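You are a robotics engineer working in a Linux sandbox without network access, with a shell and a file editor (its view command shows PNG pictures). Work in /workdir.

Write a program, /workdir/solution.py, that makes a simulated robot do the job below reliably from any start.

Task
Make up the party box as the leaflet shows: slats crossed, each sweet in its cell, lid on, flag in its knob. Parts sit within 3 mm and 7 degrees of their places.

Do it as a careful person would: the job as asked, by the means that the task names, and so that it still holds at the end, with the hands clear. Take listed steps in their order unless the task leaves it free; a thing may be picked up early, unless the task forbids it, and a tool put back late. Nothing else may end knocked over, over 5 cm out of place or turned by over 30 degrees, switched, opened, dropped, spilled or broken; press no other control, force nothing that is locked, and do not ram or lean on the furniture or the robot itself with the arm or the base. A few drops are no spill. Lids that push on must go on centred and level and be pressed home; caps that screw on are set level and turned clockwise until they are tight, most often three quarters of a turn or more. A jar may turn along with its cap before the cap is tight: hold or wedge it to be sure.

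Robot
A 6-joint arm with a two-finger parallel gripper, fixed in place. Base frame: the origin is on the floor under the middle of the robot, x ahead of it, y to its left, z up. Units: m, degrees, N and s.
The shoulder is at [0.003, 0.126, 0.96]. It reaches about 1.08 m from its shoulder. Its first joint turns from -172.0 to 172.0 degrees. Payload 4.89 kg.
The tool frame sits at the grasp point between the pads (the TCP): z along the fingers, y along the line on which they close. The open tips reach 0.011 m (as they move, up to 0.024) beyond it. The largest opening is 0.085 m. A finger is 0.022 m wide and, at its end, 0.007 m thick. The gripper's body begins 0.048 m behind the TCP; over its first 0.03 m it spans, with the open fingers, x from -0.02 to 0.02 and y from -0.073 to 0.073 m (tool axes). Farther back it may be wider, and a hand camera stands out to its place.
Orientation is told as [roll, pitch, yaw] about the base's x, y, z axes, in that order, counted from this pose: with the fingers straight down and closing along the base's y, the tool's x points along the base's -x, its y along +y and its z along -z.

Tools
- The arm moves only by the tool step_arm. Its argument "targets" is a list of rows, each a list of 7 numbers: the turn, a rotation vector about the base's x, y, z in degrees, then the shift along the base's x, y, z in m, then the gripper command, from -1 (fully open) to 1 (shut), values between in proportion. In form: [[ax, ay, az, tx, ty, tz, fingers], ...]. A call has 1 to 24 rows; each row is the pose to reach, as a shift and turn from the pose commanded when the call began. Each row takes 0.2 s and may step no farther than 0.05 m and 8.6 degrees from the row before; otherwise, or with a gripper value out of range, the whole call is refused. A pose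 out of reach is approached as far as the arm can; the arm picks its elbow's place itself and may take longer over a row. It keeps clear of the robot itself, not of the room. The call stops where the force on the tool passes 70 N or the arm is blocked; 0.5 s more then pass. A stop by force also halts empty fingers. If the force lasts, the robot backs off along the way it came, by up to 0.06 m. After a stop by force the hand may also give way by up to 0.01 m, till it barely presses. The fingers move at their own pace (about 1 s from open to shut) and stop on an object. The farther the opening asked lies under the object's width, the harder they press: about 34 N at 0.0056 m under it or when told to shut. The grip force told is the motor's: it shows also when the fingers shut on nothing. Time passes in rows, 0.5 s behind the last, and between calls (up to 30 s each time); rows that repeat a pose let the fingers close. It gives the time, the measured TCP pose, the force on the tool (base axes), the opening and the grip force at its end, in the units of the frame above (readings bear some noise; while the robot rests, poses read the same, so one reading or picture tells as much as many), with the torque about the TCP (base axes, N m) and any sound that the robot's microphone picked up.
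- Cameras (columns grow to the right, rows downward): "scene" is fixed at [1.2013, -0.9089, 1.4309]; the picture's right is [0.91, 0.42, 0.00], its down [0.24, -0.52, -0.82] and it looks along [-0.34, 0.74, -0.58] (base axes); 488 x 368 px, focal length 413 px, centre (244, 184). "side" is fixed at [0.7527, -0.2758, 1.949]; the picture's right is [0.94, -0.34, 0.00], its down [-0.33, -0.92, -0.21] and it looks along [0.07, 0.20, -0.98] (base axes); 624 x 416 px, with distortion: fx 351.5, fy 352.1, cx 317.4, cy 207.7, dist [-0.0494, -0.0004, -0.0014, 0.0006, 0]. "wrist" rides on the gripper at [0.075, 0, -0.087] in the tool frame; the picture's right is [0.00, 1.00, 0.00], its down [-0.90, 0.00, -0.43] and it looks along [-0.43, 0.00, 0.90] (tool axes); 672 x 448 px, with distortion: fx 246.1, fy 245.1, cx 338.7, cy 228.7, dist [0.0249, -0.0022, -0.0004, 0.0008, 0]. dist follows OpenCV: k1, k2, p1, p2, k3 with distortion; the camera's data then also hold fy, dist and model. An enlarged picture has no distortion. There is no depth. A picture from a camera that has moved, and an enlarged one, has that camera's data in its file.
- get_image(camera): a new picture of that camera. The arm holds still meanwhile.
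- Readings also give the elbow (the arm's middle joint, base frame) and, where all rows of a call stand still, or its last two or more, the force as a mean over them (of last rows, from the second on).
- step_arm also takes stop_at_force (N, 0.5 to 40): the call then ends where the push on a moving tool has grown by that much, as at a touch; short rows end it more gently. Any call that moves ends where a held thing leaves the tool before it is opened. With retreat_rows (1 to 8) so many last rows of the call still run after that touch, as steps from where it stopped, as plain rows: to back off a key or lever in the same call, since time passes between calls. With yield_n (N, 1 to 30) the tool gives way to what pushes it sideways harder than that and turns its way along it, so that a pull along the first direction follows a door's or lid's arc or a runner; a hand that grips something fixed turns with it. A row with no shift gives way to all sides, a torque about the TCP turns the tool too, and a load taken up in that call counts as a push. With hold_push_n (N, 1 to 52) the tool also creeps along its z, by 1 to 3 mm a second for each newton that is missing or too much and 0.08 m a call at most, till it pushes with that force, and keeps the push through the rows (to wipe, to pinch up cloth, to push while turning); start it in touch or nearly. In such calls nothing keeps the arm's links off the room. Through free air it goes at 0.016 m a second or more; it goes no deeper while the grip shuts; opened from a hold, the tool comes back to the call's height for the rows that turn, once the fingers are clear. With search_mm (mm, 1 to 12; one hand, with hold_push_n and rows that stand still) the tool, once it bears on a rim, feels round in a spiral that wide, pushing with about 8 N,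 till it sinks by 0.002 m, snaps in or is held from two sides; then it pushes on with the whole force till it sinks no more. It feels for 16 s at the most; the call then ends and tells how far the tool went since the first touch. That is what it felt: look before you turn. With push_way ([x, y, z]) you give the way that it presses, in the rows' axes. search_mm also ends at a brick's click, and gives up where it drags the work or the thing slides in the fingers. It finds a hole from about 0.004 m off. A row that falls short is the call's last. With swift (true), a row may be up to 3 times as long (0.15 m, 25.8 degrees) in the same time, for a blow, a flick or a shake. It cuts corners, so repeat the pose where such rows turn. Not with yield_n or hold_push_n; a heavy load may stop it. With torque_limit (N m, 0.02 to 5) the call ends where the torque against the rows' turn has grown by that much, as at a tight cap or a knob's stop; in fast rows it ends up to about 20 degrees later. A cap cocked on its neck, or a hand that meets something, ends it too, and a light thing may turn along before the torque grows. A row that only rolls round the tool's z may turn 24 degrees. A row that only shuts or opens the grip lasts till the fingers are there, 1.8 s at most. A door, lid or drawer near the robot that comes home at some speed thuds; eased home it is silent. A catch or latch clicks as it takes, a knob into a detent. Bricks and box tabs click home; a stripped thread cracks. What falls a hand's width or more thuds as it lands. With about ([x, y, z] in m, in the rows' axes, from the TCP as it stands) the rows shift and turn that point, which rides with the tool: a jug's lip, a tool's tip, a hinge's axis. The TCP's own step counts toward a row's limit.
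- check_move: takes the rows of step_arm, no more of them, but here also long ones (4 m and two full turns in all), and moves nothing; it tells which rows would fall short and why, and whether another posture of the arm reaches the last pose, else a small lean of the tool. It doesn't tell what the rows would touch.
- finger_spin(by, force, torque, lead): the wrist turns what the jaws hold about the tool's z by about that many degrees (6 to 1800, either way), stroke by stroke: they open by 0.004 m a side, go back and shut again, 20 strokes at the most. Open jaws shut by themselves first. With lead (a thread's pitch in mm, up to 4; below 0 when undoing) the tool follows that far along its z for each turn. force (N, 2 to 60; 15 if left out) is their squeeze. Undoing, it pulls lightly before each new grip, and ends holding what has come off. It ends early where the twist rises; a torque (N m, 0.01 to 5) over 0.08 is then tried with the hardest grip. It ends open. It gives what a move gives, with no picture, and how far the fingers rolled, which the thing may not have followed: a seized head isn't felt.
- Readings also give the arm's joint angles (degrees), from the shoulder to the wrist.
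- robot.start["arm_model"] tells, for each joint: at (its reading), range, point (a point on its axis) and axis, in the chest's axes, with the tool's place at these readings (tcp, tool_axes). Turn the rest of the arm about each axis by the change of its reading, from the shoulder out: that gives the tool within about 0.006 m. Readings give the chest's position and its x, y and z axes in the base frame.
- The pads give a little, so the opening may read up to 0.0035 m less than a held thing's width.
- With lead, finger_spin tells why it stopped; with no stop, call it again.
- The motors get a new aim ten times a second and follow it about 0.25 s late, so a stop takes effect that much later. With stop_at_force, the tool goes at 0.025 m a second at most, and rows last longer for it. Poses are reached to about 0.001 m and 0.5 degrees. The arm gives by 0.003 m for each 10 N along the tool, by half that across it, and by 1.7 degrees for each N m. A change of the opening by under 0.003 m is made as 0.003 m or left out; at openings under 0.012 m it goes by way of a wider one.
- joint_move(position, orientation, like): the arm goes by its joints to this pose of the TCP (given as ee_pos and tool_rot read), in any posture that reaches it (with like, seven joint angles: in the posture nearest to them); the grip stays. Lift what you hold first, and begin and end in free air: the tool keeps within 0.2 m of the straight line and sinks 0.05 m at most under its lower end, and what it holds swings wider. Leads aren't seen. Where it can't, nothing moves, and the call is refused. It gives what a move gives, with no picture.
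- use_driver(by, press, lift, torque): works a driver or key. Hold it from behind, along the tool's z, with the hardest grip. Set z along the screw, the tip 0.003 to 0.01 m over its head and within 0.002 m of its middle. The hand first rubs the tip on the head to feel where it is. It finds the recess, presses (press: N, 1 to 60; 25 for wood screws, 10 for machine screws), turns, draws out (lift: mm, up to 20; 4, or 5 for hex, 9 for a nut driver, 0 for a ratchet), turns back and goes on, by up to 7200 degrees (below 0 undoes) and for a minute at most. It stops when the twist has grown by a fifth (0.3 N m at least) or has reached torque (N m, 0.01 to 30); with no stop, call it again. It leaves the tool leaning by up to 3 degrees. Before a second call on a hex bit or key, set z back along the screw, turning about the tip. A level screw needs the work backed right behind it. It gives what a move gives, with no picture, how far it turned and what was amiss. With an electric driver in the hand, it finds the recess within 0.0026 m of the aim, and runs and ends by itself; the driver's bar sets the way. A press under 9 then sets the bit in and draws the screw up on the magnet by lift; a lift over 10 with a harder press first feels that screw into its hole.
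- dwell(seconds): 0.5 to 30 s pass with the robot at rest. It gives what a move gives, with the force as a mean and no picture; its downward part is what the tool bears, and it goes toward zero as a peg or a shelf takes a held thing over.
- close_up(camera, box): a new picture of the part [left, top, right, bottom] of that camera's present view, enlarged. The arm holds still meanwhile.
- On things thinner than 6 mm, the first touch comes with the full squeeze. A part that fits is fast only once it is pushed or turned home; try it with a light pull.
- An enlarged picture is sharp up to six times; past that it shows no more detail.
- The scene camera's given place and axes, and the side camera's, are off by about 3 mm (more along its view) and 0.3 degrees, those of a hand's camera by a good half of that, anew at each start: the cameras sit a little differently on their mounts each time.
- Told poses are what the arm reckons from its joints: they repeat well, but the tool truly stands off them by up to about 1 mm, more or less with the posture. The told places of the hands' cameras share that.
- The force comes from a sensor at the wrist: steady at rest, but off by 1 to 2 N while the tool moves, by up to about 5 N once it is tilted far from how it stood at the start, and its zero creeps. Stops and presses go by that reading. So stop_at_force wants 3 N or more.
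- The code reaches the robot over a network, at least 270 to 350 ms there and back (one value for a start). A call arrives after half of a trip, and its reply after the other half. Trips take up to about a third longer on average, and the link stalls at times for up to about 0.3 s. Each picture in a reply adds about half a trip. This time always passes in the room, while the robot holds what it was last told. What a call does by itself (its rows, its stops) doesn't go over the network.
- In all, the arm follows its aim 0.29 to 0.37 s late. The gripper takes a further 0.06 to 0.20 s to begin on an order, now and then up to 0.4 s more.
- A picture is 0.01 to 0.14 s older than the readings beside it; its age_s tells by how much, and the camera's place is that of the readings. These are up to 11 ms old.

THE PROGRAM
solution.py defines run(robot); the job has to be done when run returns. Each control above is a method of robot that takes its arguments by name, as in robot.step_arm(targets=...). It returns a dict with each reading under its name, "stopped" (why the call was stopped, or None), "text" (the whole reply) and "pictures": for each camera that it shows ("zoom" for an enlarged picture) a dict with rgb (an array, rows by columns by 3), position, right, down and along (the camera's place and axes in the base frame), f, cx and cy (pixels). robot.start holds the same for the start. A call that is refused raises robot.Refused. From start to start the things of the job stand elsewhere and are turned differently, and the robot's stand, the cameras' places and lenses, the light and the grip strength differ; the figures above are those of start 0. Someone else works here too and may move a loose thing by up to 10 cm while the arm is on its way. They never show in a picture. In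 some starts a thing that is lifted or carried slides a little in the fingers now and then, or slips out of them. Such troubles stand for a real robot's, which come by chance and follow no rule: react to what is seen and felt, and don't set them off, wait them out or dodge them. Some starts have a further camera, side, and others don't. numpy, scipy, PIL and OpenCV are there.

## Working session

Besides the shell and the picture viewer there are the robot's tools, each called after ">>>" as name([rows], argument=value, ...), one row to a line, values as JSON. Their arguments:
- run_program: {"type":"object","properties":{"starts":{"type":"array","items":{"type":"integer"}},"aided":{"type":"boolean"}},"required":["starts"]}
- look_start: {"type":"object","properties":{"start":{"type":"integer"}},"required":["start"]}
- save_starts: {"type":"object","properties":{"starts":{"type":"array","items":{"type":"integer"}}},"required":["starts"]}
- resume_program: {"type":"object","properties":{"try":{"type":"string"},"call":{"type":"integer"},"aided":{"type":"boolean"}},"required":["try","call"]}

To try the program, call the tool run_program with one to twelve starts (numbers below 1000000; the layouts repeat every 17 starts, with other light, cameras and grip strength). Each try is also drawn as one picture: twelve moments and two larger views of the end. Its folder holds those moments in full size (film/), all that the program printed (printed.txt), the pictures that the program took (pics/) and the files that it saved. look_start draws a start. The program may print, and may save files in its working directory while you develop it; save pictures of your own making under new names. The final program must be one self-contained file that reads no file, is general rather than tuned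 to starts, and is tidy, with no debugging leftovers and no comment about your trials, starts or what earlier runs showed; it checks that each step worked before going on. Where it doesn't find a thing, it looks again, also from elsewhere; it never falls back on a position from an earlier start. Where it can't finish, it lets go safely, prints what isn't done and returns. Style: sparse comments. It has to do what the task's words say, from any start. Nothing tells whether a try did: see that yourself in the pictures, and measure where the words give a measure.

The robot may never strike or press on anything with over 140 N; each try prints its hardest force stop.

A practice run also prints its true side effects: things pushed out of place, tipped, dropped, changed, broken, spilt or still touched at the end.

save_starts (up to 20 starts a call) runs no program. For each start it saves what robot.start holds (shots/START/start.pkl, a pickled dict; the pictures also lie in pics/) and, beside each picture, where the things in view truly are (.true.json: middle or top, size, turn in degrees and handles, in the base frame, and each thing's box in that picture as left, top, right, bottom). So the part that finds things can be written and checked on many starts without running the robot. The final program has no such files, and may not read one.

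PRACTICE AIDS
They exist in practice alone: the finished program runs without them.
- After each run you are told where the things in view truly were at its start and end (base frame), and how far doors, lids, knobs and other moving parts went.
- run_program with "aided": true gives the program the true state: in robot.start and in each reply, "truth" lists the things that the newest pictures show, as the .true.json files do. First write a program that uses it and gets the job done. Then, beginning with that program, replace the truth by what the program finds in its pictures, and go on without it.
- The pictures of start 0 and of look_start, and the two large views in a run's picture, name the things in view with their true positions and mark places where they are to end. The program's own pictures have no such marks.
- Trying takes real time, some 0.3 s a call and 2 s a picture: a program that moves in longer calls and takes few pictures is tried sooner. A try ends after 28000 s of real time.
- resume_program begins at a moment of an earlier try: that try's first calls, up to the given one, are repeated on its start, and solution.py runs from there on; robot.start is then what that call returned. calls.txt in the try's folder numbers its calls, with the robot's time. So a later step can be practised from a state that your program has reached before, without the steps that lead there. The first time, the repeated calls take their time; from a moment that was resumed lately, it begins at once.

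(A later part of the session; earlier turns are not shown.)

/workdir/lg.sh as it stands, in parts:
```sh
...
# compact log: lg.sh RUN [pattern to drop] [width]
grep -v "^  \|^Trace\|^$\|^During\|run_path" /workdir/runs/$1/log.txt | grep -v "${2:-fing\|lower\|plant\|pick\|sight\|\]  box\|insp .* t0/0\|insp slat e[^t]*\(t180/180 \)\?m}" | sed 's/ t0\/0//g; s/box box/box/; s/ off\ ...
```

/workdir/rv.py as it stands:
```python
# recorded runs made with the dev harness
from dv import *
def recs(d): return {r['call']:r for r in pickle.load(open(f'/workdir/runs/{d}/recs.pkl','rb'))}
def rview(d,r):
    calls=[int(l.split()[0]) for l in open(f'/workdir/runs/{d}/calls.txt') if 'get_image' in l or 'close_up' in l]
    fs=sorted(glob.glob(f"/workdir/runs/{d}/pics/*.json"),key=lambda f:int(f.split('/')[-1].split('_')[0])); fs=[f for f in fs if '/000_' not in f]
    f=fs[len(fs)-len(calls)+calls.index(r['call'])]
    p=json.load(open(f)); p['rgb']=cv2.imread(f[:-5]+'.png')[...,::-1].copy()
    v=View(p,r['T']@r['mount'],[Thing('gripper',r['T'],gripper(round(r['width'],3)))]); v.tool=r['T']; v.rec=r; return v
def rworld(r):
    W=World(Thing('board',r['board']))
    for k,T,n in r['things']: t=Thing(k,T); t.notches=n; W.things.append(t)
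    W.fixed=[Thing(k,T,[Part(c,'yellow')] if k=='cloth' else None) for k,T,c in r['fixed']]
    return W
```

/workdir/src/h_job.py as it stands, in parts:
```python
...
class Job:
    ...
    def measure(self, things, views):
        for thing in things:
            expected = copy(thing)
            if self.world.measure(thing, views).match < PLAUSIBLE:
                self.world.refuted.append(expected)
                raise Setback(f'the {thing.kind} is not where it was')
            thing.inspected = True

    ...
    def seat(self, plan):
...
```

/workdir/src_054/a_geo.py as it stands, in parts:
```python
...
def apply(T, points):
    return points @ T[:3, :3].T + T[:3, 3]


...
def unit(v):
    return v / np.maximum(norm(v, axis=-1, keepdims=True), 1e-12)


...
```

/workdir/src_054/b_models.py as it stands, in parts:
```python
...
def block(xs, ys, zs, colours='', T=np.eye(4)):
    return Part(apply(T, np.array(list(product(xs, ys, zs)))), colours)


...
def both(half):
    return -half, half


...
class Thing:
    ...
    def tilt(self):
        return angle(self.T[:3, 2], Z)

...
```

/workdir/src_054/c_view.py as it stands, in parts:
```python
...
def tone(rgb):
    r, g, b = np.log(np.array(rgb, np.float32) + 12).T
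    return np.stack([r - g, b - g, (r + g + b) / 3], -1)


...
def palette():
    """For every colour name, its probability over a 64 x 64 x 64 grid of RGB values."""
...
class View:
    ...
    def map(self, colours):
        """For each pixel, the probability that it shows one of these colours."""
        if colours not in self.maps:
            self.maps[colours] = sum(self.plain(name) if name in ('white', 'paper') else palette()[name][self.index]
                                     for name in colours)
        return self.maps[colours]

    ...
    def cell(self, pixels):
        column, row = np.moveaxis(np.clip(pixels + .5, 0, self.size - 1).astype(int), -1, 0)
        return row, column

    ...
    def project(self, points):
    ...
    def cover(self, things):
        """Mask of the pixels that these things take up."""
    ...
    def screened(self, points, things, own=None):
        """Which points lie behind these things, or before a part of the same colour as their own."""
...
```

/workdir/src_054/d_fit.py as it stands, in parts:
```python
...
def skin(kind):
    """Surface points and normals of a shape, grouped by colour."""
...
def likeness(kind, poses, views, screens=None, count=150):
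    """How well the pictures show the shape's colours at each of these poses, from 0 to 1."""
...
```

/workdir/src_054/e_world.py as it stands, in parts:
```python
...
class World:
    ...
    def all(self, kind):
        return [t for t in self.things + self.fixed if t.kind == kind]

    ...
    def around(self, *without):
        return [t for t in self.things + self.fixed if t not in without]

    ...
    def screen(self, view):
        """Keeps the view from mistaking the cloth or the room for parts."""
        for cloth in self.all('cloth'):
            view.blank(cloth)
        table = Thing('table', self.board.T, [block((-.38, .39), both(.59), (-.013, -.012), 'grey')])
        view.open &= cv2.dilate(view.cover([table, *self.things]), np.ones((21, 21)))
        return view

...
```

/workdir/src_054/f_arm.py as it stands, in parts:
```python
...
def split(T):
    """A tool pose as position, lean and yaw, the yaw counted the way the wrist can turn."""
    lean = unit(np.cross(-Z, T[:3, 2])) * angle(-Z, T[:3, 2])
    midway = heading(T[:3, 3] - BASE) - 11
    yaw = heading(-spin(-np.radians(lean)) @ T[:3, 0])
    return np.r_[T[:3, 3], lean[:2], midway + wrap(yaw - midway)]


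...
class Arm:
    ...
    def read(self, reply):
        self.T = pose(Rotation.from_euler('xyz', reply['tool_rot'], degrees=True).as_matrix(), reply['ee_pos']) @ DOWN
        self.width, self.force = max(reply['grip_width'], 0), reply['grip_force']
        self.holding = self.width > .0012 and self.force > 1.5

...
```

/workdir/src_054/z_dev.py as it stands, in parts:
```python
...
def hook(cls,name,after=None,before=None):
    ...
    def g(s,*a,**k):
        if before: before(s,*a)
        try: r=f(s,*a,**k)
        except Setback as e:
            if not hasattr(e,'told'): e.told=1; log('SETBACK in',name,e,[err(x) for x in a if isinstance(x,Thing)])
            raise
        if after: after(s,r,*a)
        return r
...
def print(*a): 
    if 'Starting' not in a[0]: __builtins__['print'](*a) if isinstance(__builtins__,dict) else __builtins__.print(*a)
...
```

View /workdir/v/a.png

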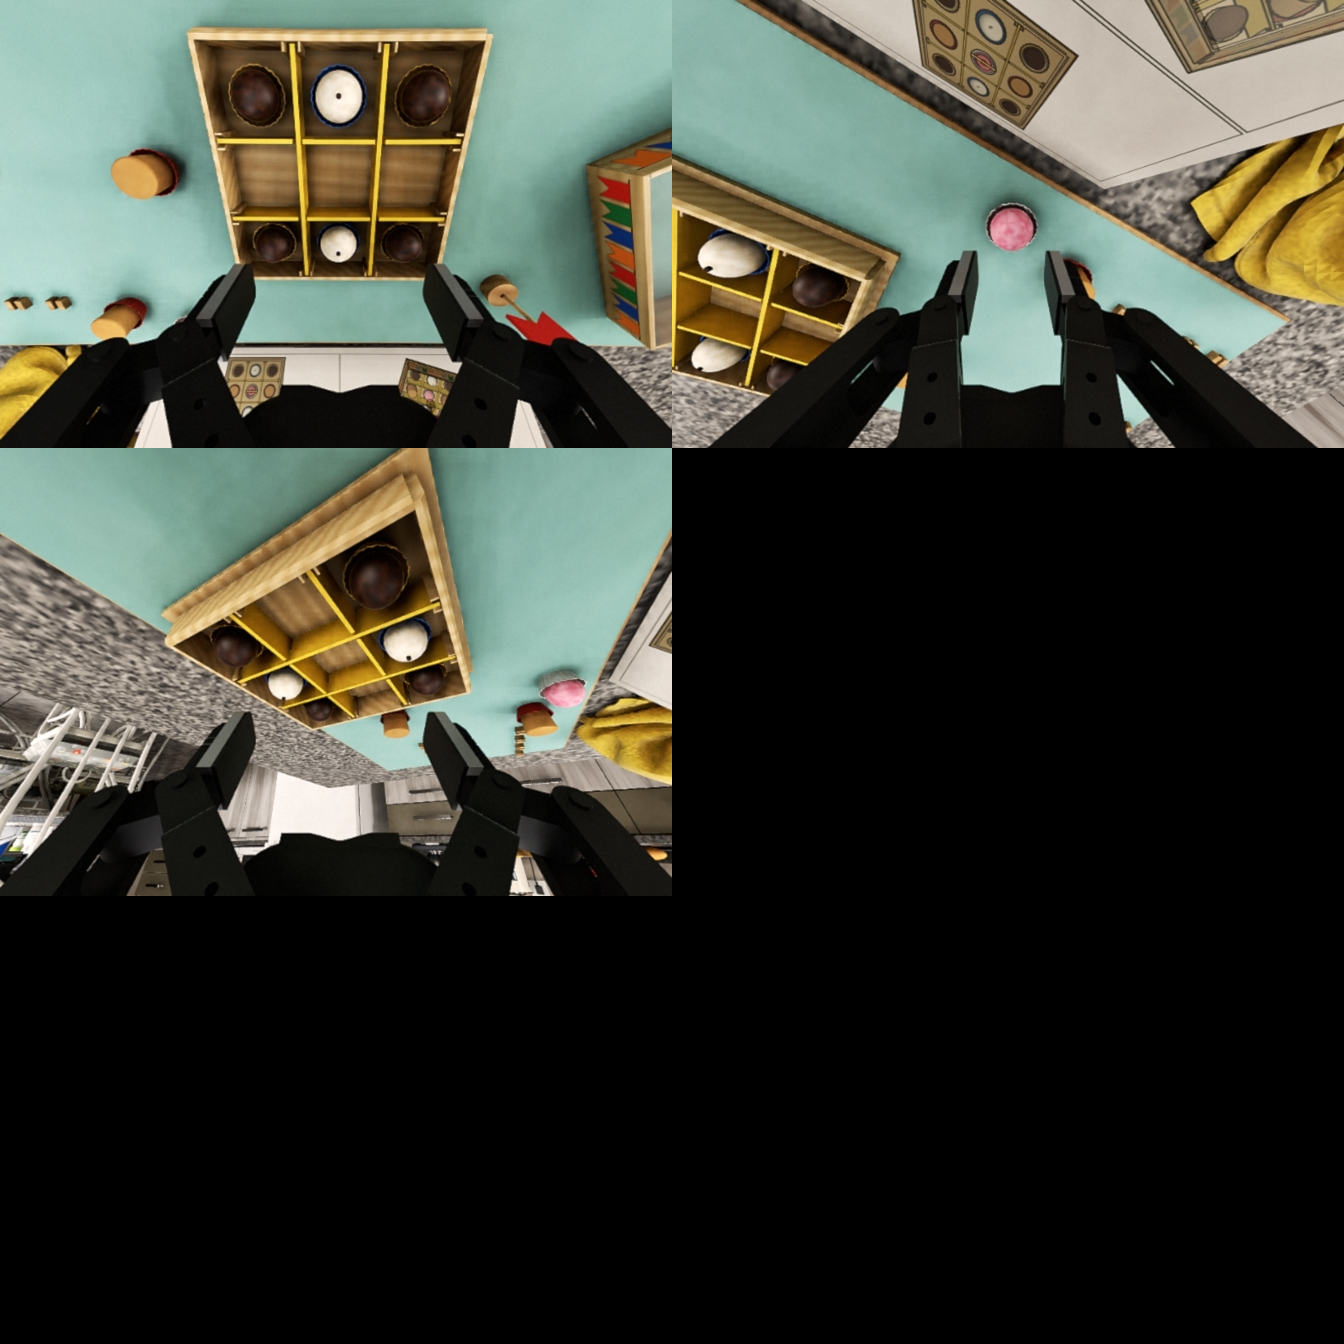

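```bash
cd /workdir && cat > t40.py <<'E'
from t24 import *
d='055_start35'; R=recs(d)
W=rworld(R[330]); W.done=set(range(10))
for cs in ((325,328),(358,361),(344,346,348,349,351,354,356)):
    vs=[W.screen(rview(d,R[c])) for c in cs]
    for n in (8,9):
        t=[x for x in W.all('coconut') if norm(x.p-W.seat(n)[:3,3])<.01][0]
        u=W.measure(copy(t),vs,W.around(t)); L=likeness('coconut',u.T[None],vs,[u,*W.around(t)])[0]
        print(cs,n,'match %.2f like %.2f edge %.2f'%(u.match,L,u.match**2/L),u.tilt.round())
        for v in vs[:2]:
            for colours,rows in skin('coconut'):
                P=apply(u.T,rows[:300,:3]); N=rows[:300,3:]; w=np.maximum((N*unit(v.eye-P)).sum(1),0)*~v.screened(P+5e-4*N,[u,*W.around(t)])
                c=v.cell(v.project(P)); k=w>.05
                if k.any(): print('   ',colours,k.sum(),'p %.2f'%np.average(v.map(colours)[c],weights=w),np.percentile(v.image[c][k],(20,50,80),axis=0).round().tolist(),{n:round(float(np.average(palette()[n][v.index][c],weights=w)),2) for n in palette() if np.average(palette()[n][v.index][c],weights=w)>.08})
v=rview(d,R[328]); cv2.imwrite('v/a.png',cv2.resize(np.hstack([v.rgb[20:300,200:480,::-1],*[np.repeat((255*v.map((c,))[20:300,200:480,None]).astype(np.uint8),3,2) for c in ('white','blue')]]),None,fx=1.6,fy=1.6))
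E
python t40.py
```

```text
(325, 328) 8 match 0.52 like 0.32 edge 0.83 0.0
    ('white',) 170 p 0.32 [[109.0, 97.0, 81.0], [165.0, 151.0, 131.0], [248.0, 235.0, 217.0]] {'grey': 0.16, 'white': 0.26, 'wood': 0.43, 'dark': 0.12}
    ('blue',) 27 p 0.00 [[23.0, 21.0, 20.0], [113.0, 97.0, 29.0], [192.0, 168.0, 64.0]] {'grey': 0.18, 'yellow': 0.75}
    ('white',) 204 p 0.34 [[78.0, 69.0, 61.0], [184.0, 170.0, 147.0], [240.0, 228.0, 211.0]] {'grey': 0.24, 'white': 0.26, 'wood': 0.38}
(325, 328) 9 match 0.42 like 0.25 edge 0.71 0.0
    ('white',) 194 p 0.25 [[67.0, 61.0, 55.0], [178.0, 165.0, 141.0], [231.0, 217.0, 197.0]] {'grey': 0.22, 'white': 0.19, 'wood': 0.45, 'dark': 0.09}
    ('white',) 180 p 0.22 [[80.0, 66.0, 53.0], [182.0, 167.0, 143.0], [229.0, 216.0, 196.0]] {'grey': 0.13, 'white': 0.17, 'wood': 0.5, 'dark': 0.16}
    ('blue',) 24 p 0.02 [[19.0, 15.0, 4.0], [29.0, 24.0, 4.0], [31.0, 25.0, 6.0]] {'grey': 0.13, 'dark': 0.14, 'yellow': 0.64}
(358, 361) 8 match 0.35 like 0.20 edge 0.60 0.0
    ('white',) 165 p 0.14 [[74.0, 60.0, 40.0], [149.0, 134.0, 108.0], [208.0, 192.0, 170.0]] {'white': 0.13, 'wood': 0.62, 'dark': 0.13}
    ('blue',) 11 p 0.30 [[22.0, 22.0, 19.0], [35.0, 36.0, 36.0], [55.0, 45.0, 46.0]] {'grey': 0.26, 'wood': 0.1, 'yellow': 0.2, 'blue': 0.3}
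    ('white',) 154 p 0.24 [[86.0, 74.0, 57.0], [188.0, 165.0, 135.0], [241.0, 229.0, 211.0]] {'grey': 0.13, 'white': 0.18, 'wood': 0.49, 'dark': 0.12}
    ('blue',) 3 p 0.00 [[182.0, 157.0, 53.0], [213.0, 182.0, 55.0], [215.0, 186.0, 68.0]] {'yellow': 0.97}
(358, 361) 9 match 0.39 like 0.21 edge 0.69 0.0
    ('white',) 152 p 0.14 [[72.0, 59.0, 39.0], [149.0, 131.0, 107.0], [211.0, 197.0, 173.0]] {'white': 0.12, 'wood': 0.64, 'dark': 0.08}
    ('blue',) 2 p 0.00 [[60.0, 55.0, 34.0], [88.0, 75.0, 37.0], [117.0, 94.0, 41.0]] {'grey': 0.48, 'yellow': 0.46}
    ('white',) 159 p 0.24 [[83.0, 72.0, 62.0], [160.0, 146.0, 123.0], [239.0, 225.0, 209.0]] {'grey': 0.2, 'white': 0.19, 'wood': 0.41, 'dark': 0.14}
    ('blue',) 9 p 0.21 [[18.0, 18.0, 21.0], [45.0, 37.0, 23.0], [78.0, 68.0, 42.0]] {'grey': 0.33, 'yellow': 0.31, 'blue': 0.21}
(344, 346, 348, 349, 351, 354, 356) 8 match 0.46 like 0.33 edge 0.64 0.0
    ('white',) 169 p 0.05 [[15.0, 14.0, 11.0], [17.0, 15.0, 12.0], [33.0, 30.0, 26.0]] {'grey': 0.73, 'dark': 0.11}
    ('blue',) 17 p 0.00 [[19.0, 17.0, 14.0], [56.0, 52.0, 49.0], [110.0, 105.0, 101.0]] {'grey': 0.74, 'white': 0.1}
    ('white',) 179 p 0.28 [[132.0, 120.0, 101.0], [180.0, 167.0, 148.0], [228.0, 216.0, 198.0]] {'grey': 0.17, 'white': 0.29, 'wood': 0.49}
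    ('blue',) 31 p 0.00 [[94.0, 83.0, 30.0], [132.0, 115.0, 47.0], [177.0, 151.0, 66.0]] {'wood': 0.1, 'fudge': 0.1, 'yellow': 0.78}
(344, 346, 348, 349, 351, 354, 356) 9 match 0.39 like 0.30 edge 0.51 0.0
    ('white',) 174 p 0.23 [[85.0, 71.0, 51.0], [175.0, 158.0, 137.0], [236.0, 224.0, 204.0]] {'grey': 0.15, 'white': 0.19, 'wood': 0.5, 'dark': 0.08}
    ('blue',) 22 p 0.00 [[30.0, 26.0, 18.0], [46.0, 39.0, 27.0], [108.0, 89.0, 43.0]] {'grey': 0.13, 'wood': 0.32, 'fudge': 0.19, 'dark': 0.21, 'yellow': 0.12}
    ('white',) 193 p 0.26 [[104.0, 94.0, 82.0], [157.0, 146.0, 132.0], [218.0, 206.0, 188.0]] {'grey': 0.2, 'white': 0.33, 'wood': 0.36, 'dark': 0.1}
```

View /workdir/v/a.png

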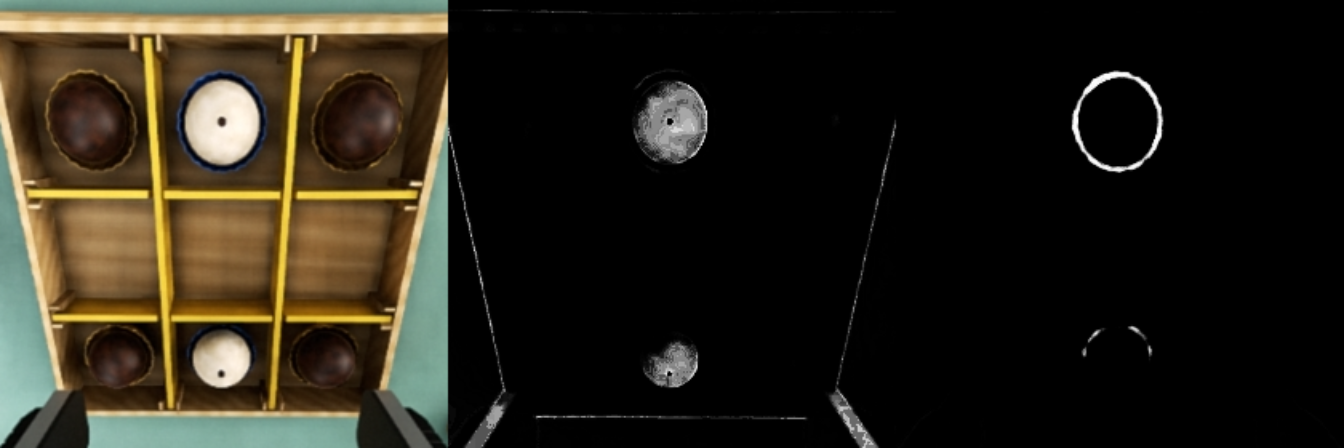

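```bash
cd /workdir && cat > t41.py <<'E'
from t24 import *
import os,re
seen={}
for d in sorted(os.listdir('runs')):
    if not os.path.exists(f'runs/{d}/recs.pkl') or int(d[:3])<20: continue
    s=int(d.split('start')[1])
    try: R=recs(d)
    except Exception: continue
    if not R or min(R)>12 or len(R)<12: continue
    if s not in seen or max(R)>seen[s][1] and seen[s][1]<400: seen[s]=(d,max(R))
print({s:v[0][:3] for s,v in sorted(seen.items())})
pickle.dump({s:v[0] for s,v in seen.items()},open('v/starts.pkl','wb'))
for s,(d,_) in sorted(seen.items()):
    R=recs(d); cs=sorted(R); W=rworld(R[cs[11]])
    vs=[rview(d,R[c]) for c in cs[:7]]
    teal=np.vstack([v.rgb[(v.map(('teal',))*v.open>.5)&(v.cover([W.board])>0)] for v in vs]).astype(float)
    pap=np.vstack([v.rgb[(v.open>0)&(cv2.erode(v.cover(W.all('leaflet')),np.ones((9,9)))>0)] for v in vs]).astype(float)
    tb=Thing('table', W.board.T, [block((-.3, .3), both(.55), (-.013, -.012), 'grey')])
    tab=np.vstack([v.rgb[(v.open>0)&(v.cover([tb])>0)&(v.cover([W.board,*W.around()])==0)] for v in vs]).astype(float)
    f=lambda P:np.median(tone(P),0).astype(float).round(3).tolist()
    log=open(f'runs/{d}/log.txt').read()
    print(s,f(teal),f(pap),f(tab),re.findall(r'\]  box box [^\n]*?cocon e[^m]*m(0\.\d+) off',log)[:2],re.findall(r'pick straw[^w]*w (\S+ \S+)',log)[:1])
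E
python t41.py
```

```text
{0: '021', 1: '034', 2: '034', 3: '032', 5: '035', 6: '034', 7: '035', 8: '035', 10: '021', 12: '021', 13: '034', 35: '049', 36: '049', 38: '048', 39: '049', 40: '049', 43: '048', 45: '048', 46: '049', 47: '049', 48: '048', 49: '048', 50: '048'}
0 [-0.265, -0.076, 5.209] [0.009, -0.066, 5.384] [0.024, -0.08, 4.978] ['0.58', '0.55'] ['0.0317 9.7']
1 [-0.27, -0.019, 5.257] [-0.008, -0.012, 5.489] [0.008, -0.016, 5.043] [] []
2 [-0.284, -0.032, 5.161] [0.009, -0.026, 5.403] [0.016, -0.025, 4.958] ['0.65', '0.65'] ['0.0344 5.5']
3 [-0.292, -0.035, 5.14] [0.008, -0.033, 5.318] [0.013, -0.028, 4.915] ['0.65', '0.63'] ['0.0355 3.9']
5 [-0.282, -0.041, 5.285] [-0.004, -0.034, 5.517] [0.008, -0.039, 5.037] ['0.56', '0.61'] ['0.0318 4.0']
6 [-0.277, -0.016, 5.135] [0.0, -0.009, 5.38] [0.015, -0.012, 4.9] [] []
7 [-0.269, 0.0, 5.28] [-0.014, 0.004, 5.481] [0.0, -0.005, 5.019] ['0.67', '0.70'] ['0.0321 4.9']
8 [-0.267, -0.028, 5.291] [0.019, -0.022, 5.478] [0.029, -0.022, 5.052] ['0.55', '0.46'] ['0.0353 3.6']
10 [-0.263, -0.045, 5.193] [0.0, -0.037, 5.364] [0.016, -0.052, 4.92] ['0.66', '0.60'] ['0.0336 12.2']
12 [-0.269, -0.019, 5.247] [0.008, -0.012, 5.485] [0.018, -0.017, 5.039] ['0.60', '0.69'] ['0.0334 12.3']
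13 [-0.245, -0.07, 5.216] [0.025, -0.061, 5.429] [0.041, -0.073, 4.989] [] []
35 [-0.235, -0.067, 5.187] [0.047, -0.055, 5.439] [0.066, -0.07, 4.973] ['0.54', '0.48'] ['0.036 1.2']
36 [-0.33, 0.008, 5.301] [-0.019, 0.0, 5.457] [-0.049, 0.007, 5.079] [] []
38 [-0.267, -0.019, 5.286] [-0.008, -0.014, 5.471] [-0.007, -0.016, 5.086] ['0.63', '0.61'] ['0.0364 0.5']
39 [-0.267, -0.038, 5.135] [-0.004, -0.027, 5.333] [0.01, -0.047, 4.9] ['0.62', '0.51'] ['0.0365 0.1']
40 [-0.242, -0.03, 5.24] [0.017, -0.029, 5.367] [0.03, -0.029, 4.986] ['0.56', '0.48'] ['0.0364 0.1']
43 [-0.293, -0.019, 5.189] [-0.01, -0.017, 5.366] [-0.008, -0.012, 4.942] ['0.60', '0.65'] ['0.0364 0.7']
45 [-0.261, -0.041, 5.142] [0.034, -0.035, 5.398] [0.044, -0.034, 4.934] ['0.56', '0.63'] ['0.0364 0.9']
46 [-0.283, -0.007, 5.288] [-0.031, -0.004, 5.481] [-0.022, -0.005, 5.081] ['0.66', '0.70'] ['0.036 1.7']
47 [-0.303, -0.01, 5.197] [-0.034, -0.004, 5.407] [-0.018, -0.014, 4.972] [] []
48 [-0.238, -0.046, 5.21] [0.023, -0.038, 5.39] [0.039, -0.05, 4.964] ['0.57', '0.56'] ['0.0364 0.0']
49 [-0.295, -0.017, 5.201] [-0.01, -0.013, 5.431] [0.0, -0.013, 4.967] ['0.58', '0.63'] ['0.0361 0.9']
50 [-0.275, -0.005, 5.246] [-0.022, 0.0, 5.371] [-0.007, -0.012, 4.963] ['0.62', '0.57'] ['0.0365 0.8']
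```

```bash
cd /workdir && awk '/INJECT drop strawberry/{f++} f==1' runs/055_start47/log.txt | awk '/ROUND 1/{exit} 1' | grep -v "survey 17\|sight\|lower" | sed 's/ t0\/0//g; s/box box e[^m]*m[0-9.]*//; s/SETBACK in/SB/; s/ t=[0-9]*//; s/slat e[^T]*TRUE [^ ]* //g; s/\(choco\|cocon\|fudge\) e[^T]*TRUE [^ ]* *//g' | cut -c1-140 | head -70
```

```text
[450] INJECT drop strawberry [ 0.939 -0.184  0.838]
[471]   
[476]  insp straw e0.9,1.1,-0.5 t72/71 m0.64 
[476] == strawberry [ 0.938 -0.207  0.769] T72 -> None [ 0.756 -0.138  0.771] yaw 86,80 tilt 4,-64 w0.037 c6.6
[483]  pick straw e0.9,1.1,-0.5 t72/71 m0.64 w 0.0351 0.1
[485] SB lift the strawberry stayed behind []
[506]   
[511]  insp straw e-0.1,1.4,0.1 t71/71 m0.62 
[511] == strawberry [ 0.937 -0.207  0.77 ] T71 -> None [ 0.756 -0.158  0.771] yaw 89,80 tilt 8,-64 w0.037 c8.6
[518]  pick straw e-0.1,1.4,0.1 t71/71 m0.62 w 0.0349 0.1
[520] SB lift the strawberry stayed behind []
[540]   
[545]  insp straw e0.2,1.0,-0.3 t72/71 m0.65 
[545] == strawberry [ 0.937 -0.207  0.77 ] T72 -> None [0.815 0.102 0.774] yaw -107,-120 tilt -28,32 w0.037 c9.8
[551]  pick straw e0.2,1.0,-0.3 t72/71 m0.65 w 0.0344 0.2
[553] SB lift the strawberry stayed behind []
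[574]   
[579]  insp straw e0.5,1.0,-0.1 t73/71 m0.62 
[579] == strawberry [ 0.938 -0.207  0.77 ] T73 -> None [ 0.756 -0.078  0.771] yaw 88,80 tilt 4,-64 w0.037 c11.4
[586]  pick straw e0.5,1.0,-0.1 t73/71 m0.62 w 0.0332 0.1
[588] SB lift the strawberry stayed behind []
[608]   
[613]  insp straw e0.8,0.8,-0.4 t73/71 m0.60 
[613] == strawberry [ 0.938 -0.207  0.77 ] T73 -> None [0.795 0.102 0.774] yaw -107,-140 tilt -28,32 w0.037 c12.3
[619]  pick straw e0.8,0.8,-0.4 t73/71 m0.60 w 0.0332 0.0
[621] SB lift the strawberry stayed behind []
[641]   
[646]  insp straw e0.5,1.2,-0.2 t72/71 m0.63 
[646] == strawberry [ 0.938 -0.207  0.77 ] T72 -> None [ 0.756 -0.158  0.774] yaw 67,20 tilt 24,-40 w0.037 c11.3
[653]  pick straw e0.5,1.2,-0.2 t72/71 m0.63 w 0.0321 0.3
[655] SB lift the strawberry stayed behind []
[675]   
[680]  insp straw e1.0,1.2,-0.2 t71/71 m0.60 
[680] == strawberry [ 0.938 -0.207  0.77 ] T71 -> None [0.775 0.082 0.774] yaw 71,40 tilt 28,-32 w0.037 c14.1
[687]  pick straw e1.0,1.2,-0.2 t71/71 m0.60 w 0.0312 0.0
[689] SB lift the strawberry stayed behind []
[709]   
[714]  insp straw e1.2,0.9,0.1 t73/71 m0.65 
[714] == strawberry [ 0.938 -0.207  0.77 ] T73 -> None [0.815 0.102 0.774] yaw -103,-120 tilt -24,32 w0.037 c14.1
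[720]  pick straw e1.2,0.9,0.1 t73/71 m0.65 w 0.0316 0.5
[722]  lift 0.0316 0.0
[731]  insp straw e0.3,-0.7,0.5 m0.58 
[731] == strawberry [0.815 0.105 0.769] T0 -> 10 [ 0.928 -0.079  0.797] yaw 65,90 tilt 0,0 w0.037 c0.9
[737]  pick straw e0.3,-0.7,0.5 m0.58 w 0.0364 0.1
[739] SB lift the strawberry stayed behind []
[759]   
[764]  insp straw e0.2,0.0,0.3 m0.50 
[764] == strawberry [0.815 0.106 0.769] T0 -> 10 [ 0.928 -0.079  0.797] yaw -115,-90 tilt 0,0 w0.037 c0.9
[770]  pick straw e0.2,0.0,0.3 m0.50 w 0.0351 0.0
[772] SB lift the strawberry stayed behind []
[793]   
[798]  insp straw e-0.8,0.3,0.2 m0.52 
[798] == strawberry [0.814 0.106 0.769] T0 -> 10 [ 0.928 -0.079  0.798] yaw -85,-90 tilt 0,0 w0.037 c0.9
[804]  fing 0.0343 0.0349 1.6
[804]  pick straw e-0.8,0.3,0.2 m0.52 w 0.0349 1.6
[806]  lift 0.0349 0.8
[819]   straw e-0.4,0.6,-0.7 m0.57 off10:-1.1,-0.6,-0.4 TRUE -1.0,-1.0,0.5
```

```bash
cd /workdir && grep "straw" runs/055_start47/log.txt | awk -F'[][]' '$2<451' | cut -c1-120 | grep -v survey; awk '/INJECT drop strawberry/{f++} f==2' runs/055_start47/log.txt | grep -v "survey 17\|sight" | sed 's/ t0\/0//g; s/box box e[^m]*m[0-9.]*//; s/SETBACK in/SB/; s/ t=[0-9]*//; s/slat e[^T]*TRUE [^ ]* //g; s/\(choco\|cocon\|fudge\) e[^T]*TRUE [^ ]* *//g' | cut -c1-130 | head -48; awk -F'[][]' '$2>1100 && $2<1151' runs/055_start47/log.txt | grep -v "survey\|  box" | cut -c1-120
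```

```text
[330]  insp straw e-0.1,0.4,1.1 t0/0 m0.79 
[330] == strawberry [0.788 0.396 0.758] T0 -> 10 [ 0.928 -0.079  0.797] yaw 90,89 tilt 0,0 w0.037 c0.9 t=824
[336]  pick straw e-0.1,0.4,1.1 t0/0 m0.79 w 0.0364 0.7
[340]  sight straw e0.0,0.0,1.0 t0/0 m0.79 d [0. 0. 0.] 0.0 box e0.1,-0.2,0.4 y0.5 t0/0 m0.87
[351]  box box e-0.3,0.2,0.2 y0.4 t0/0 m0.87 straw e0.5,0.2,1.2 t0/0 m0.79 off10:0.9,-1.0,1.5 TRUE 0.0,-1.0,0.5
[414]  box box e-0.2,0.1,0.2 y0.5 t0/0 m0.87 straw e0.4,0.3,0.9 t0/0 m0.77 off10:0.6,-0.8,1.2 TRUE 0.0,-1.0,0.5
[420]  pick straw e0.4,0.3,0.9 t0/0 m0.77 w 0.0304 5.4
[441]  box box e0.4,0.7,0.2 y0.6 t0/0 m0.87 slat e0.6,0.7,-0.3 y0.6 t180/180 m0.69 off2:0.0,0.0,0.0 TRUE -0.5,0.0,0.5 sl
[447]  pick straw e-0.2,0.5,-0.4 t0/0 m0.56 w 0.0304 6.2
[450] INJECT drop strawberry [ 0.939 -0.184  0.838]
[1150] INJECT drop strawberry [ 0.953 -0.134  0.838]
[1166] survey 16 leaf 0.58 | box 0.87 | lid 0.56 | flag 0.65 T8 | slat 0.72 | slat 0.61 | slat 0.60 | slat 0.57 | choc 0.71 | choc
[1186]   straw e-0.3,1.4,0.8 t27/32 m0.62 off10:32.7,-48.4,24.6 TRUE 34.0,-49.0,24.5 
[1186] == strawberry [ 0.961 -0.127  0.8  ] T27 -> None [0.815 0.122 0.771] yaw -5,0 tilt 4,32 w0.037 c3.9
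[1192]  pick straw e-0.3,1.4,0.8 t27/32 m0.62 w 0.0351 0.0
[1194] SB lift the strawberry stayed behind []
[1209] survey 16 leaf 0.39 | box 0.87 | lid 0.56 | flag 0.61 T8 | slat 0.73 | slat 0.68 | slat 0.66 | slat 0.66 | choc 0.72 | choc
[1229] SB inspect_box the chocolate is not where it was []
[1249]   straw e-1.3,2.7,1.3 t0/32 m0.52 off10:31.8,-47.1,24.9 TRUE 34.0,-49.0,24.5 
[1249] == strawberry [ 0.96  -0.125  0.8  ] T0 -> 10 [ 0.928 -0.078  0.799] yaw -175,-90 tilt -4,-4 w0.037 c2.8
[1256]  pick straw e-1.3,2.7,1.3 t0/32 m0.52 w 0.0349 0.1
[1258] SB lift the strawberry stayed behind []
[1279]   straw e-0.1,0.8,-0.1 t29/29 m0.65 off10:32.9,-46.6,23.6 TRUE 34.0,-47.0,24.5 
[1279] == strawberry [ 0.961 -0.125  0.799] T29 -> None [0.795 0.122 0.772] yaw 21,-0 tilt 4,32 w0.037 c6.7
[1285]  pick straw e-0.1,0.8,-0.1 t29/29 m0.65 w 0.0344 0.9
[1287] SB lift the strawberry stayed behind []
[1303] survey 16 leaf 0.59 | box 0.87 | lid 0.55 | flag 0.61 | slat 0.77 | slat 0.73 | slat 0.70 | slat 0.67 | choc 0.70 | choc 0.
[1318] survey 16 leaf 0.41 | box 0.87 | lid 0.56 | flag 0.64 T8 | slat 0.72 | slat 0.71 | slat 0.62 T171 | slat 0.60 | choc 0.72 |
[1322]   
[1322] == drag cocon e-3.6,-0.5,-0.3 t61/0 m0.45
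[1324]  fing 0.0000 0.0 35.3
[1325]  lower -2.1 [-1.9, 0.4, 1.2]
[1327] SB drag the coconut had to be drawn clear ['cocon e-3.6,-0.5,-0.3 t61/0 m0.45']
[1348]   straw e-0.7,1.6,-0.4 t0/25 m0.50 off10:32.3,-45.0,23.5 TRUE 34.0,-46.0,24.5 
[1348] == strawberry [ 0.96  -0.123  0.799] T0 -> None [0.795 0.122 0.77 ] yaw -150,-160 tilt -16,-16 w0.037 c5.2
[1355]  pick straw e-0.7,1.6,-0.4 t0/25 m0.50 w 0.0332 0.0
[1357] SB lift the strawberry stayed behind []
[1374] survey 16 leaf 0.60 | box 0.87 | lid 0.54 | flag 0.66 | slat 0.76 | slat 0.74 | slat 0.67 | slat 0.66 | choc 0.73 | choc 0.
[1395]   straw e-1.0,2.0,0.3 t0/25 m0.51 off10:31.9,-45.0,24.5 TRUE 34.0,-46.0,24.5 
[1395] == centre chocolate
[1395] == centre chocolate
[1395] == centre chocolate
[1395] == centre chocolate
[1395] == strawberry [ 0.96  -0.123  0.799] T0 -> None [0.835 0.102 0.77 ] yaw 35,40 tilt 24,24 w0.037 c5.5
[1401]  pick straw e-1.0,2.0,0.3 t0/25 m0.51 w 0.0332 0.1
[1403] SB lift the strawberry stayed behind []
[1419] survey 16 leaf 0.58 | box 0.87 | lid 0.54 | flag 0.65 T9 | slat 0.72 | slat 0.72 | slat 0.70 | slat 0.61 | choc 0.71 | choc
[1438]   straw e-0.5,2.5,0.7 t0/24 m0.45 off10:31.6,-43.6,24.9 TRUE 33.0,-45.0,24.5 
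[1438] == drag slat e4.9,-1.8,0.1 y-1.4 t162/180 m0.68
[1441]  fing 0.0000 0.0 35.1
[1442]  lower -2.3 [-1.6, 0.7, 1.9]
[1444] SB drag the slat had to be drawn clear ['slat e4.9,-1.8,0.1 y-1.4 t162/180 m0.68']
[1444] Traceback (most recent call last):
  File "solution.py", line 1751, in run
    job.work()
    ~~~~~~~~^^
  File "solution.py", line 1734, in work
    if not self.advance():
[1101] STOP stopped in row 1: the held thing left the tool; the commande
[1107] ROUND 4 ok: backs 1 t 204
[1118]  pick straw e-0.3,-0.0,-0.2 t0/0 m0.65 w 0.0304 0.0
[1120] SETBACK in lift the strawberry stayed behind []
[1141] ROUND 4 ok: backs 2 t 316
[1147]  fing 0.0290 0.03 2.9
[1147]  pick straw e0.5,-0.0,-0.5 t0/0 m0.61 w 0.03 2.9
[1149]  lift 0.03 3.8
[1150] INJECT drop strawberry [ 0.953 -0.134  0.838]
```

```bash
cd /workdir && ls runs/055_start47 | tr '\n' ' '; echo; cat runs/055_start47/printed.txt | head -5; grep -l "broken" -r runs --include=*.txt | head -20; grep -h "pick straw\|^\[[0-9]*\]  lift" runs/0[2-5]*/log.txt | sed 's/.* t\([0-9]*\)\/\([0-9]*\) m[0-9.]* w/T\2/; s/^\[[0-9]*\] *//' | tr '\n' ';' | cut -c1-2500
```

```text
calls.txt film film.png log.txt pics printed.txt recs.pkl solution.py 
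T0 0.0317 9.7;T0 0.0336 12.2;T0 0.0334 12.3;T0 0.0348 4.1;T0 0.035 3.2;T0 0.0355 3.9;T0 0.034 3.2;T0 0.0344 5.5;T0 0.0357 3.5;T0 0.0353 4.8;T0 0.0318 4.0;T0 0.0351 4.4;T0 0.0343 4.7;T0 0.0339 3.4;T0 0.032 24.1;T107 0.0371 4.4;T107 0.0316 21.4;T0 0.032 4.5;T0 0.0321 4.9;T0 0.0353 3.6;T0 0.036 1.6;lift 0.036 1.5;T0 0.0364 0.5;lift 0.0364 0.7;T0 0.0364 0.7;lift 0.0364 1.0;T0 0.0364 0.9;lift 0.0364 0.1;T0 0.0364 0.0;lift 0.0364 0.4;T0 0.0361 0.9;lift 0.0361 1.1;T0 0.0365 0.8;lift 0.0365 0.5;T0 0.036 1.2;lift 0.036 1.2;T0 0.036 1.6;lift 0.036 1.3;T0 0.0365 0.1;lift 0.0367 0.3;T0 0.0364 0.1;lift 0.0364 1.0;T0 0.036 1.7;lift 0.036 1.7;T0 0.0364 0.1;T0 0.0365 0.0;lift 0.0365 0.6;T0 0.0312 5.9;lift 0.0312 5.1;T0 0.036 1.7;lift 0.036 1.7;T0 0.0317 5.9;lift 0.0317 6.4;T94 0.0353 0.2;T94 0.0356 0.4;lift 0.0356 0.3;T0 0.036 1.7;lift 0.036 1.9;T0 0.0317 5.6;lift 0.0317 5.0;T137 0.0331 0.1;T137 0.0308 0.6;T137 0.0337 3.4;T137 0.0328 6.2;lift 0.0324 4.9;T137 0.0364 0.7;lift 0.0364 0.4;T137 0.036 0.3;lift 0.0364 0.1;T137 0.0364 0.0;lift 0.0364 0.1;T70 0.0364 0.5;lift 0.0364 0.0;T0 0.0364 0.1;T0 0.036 2.0;lift 0.036 1.6;T0 0.0364 0.7;lift 0.0364 0.7;T0 0.0304 5.4;T0 0.0304 6.2;lift 0.0304 6.1;T71 0.0351 0.1;T71 0.0349 0.1;T71 0.0344 0.2;T71 0.0332 0.1;T71 0.0332 0.0;T71 0.0321 0.3;T71 0.0312 0.0;T71 0.0316 0.5;lift 0.0316 0.0;T0 0.0364 0.1;T0 0.0351 0.0;T0 0.0349 1.6;lift 0.0349 0.8;T0 0.0304 0.0;T0 0.03 2.9;lift 0.03 3.8;T32 0.0351 0.0;T32 0.0349 0.1;T29 0.0344 0.9;T25 0.0332 0.0;T25 0.0332 0.1;
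```

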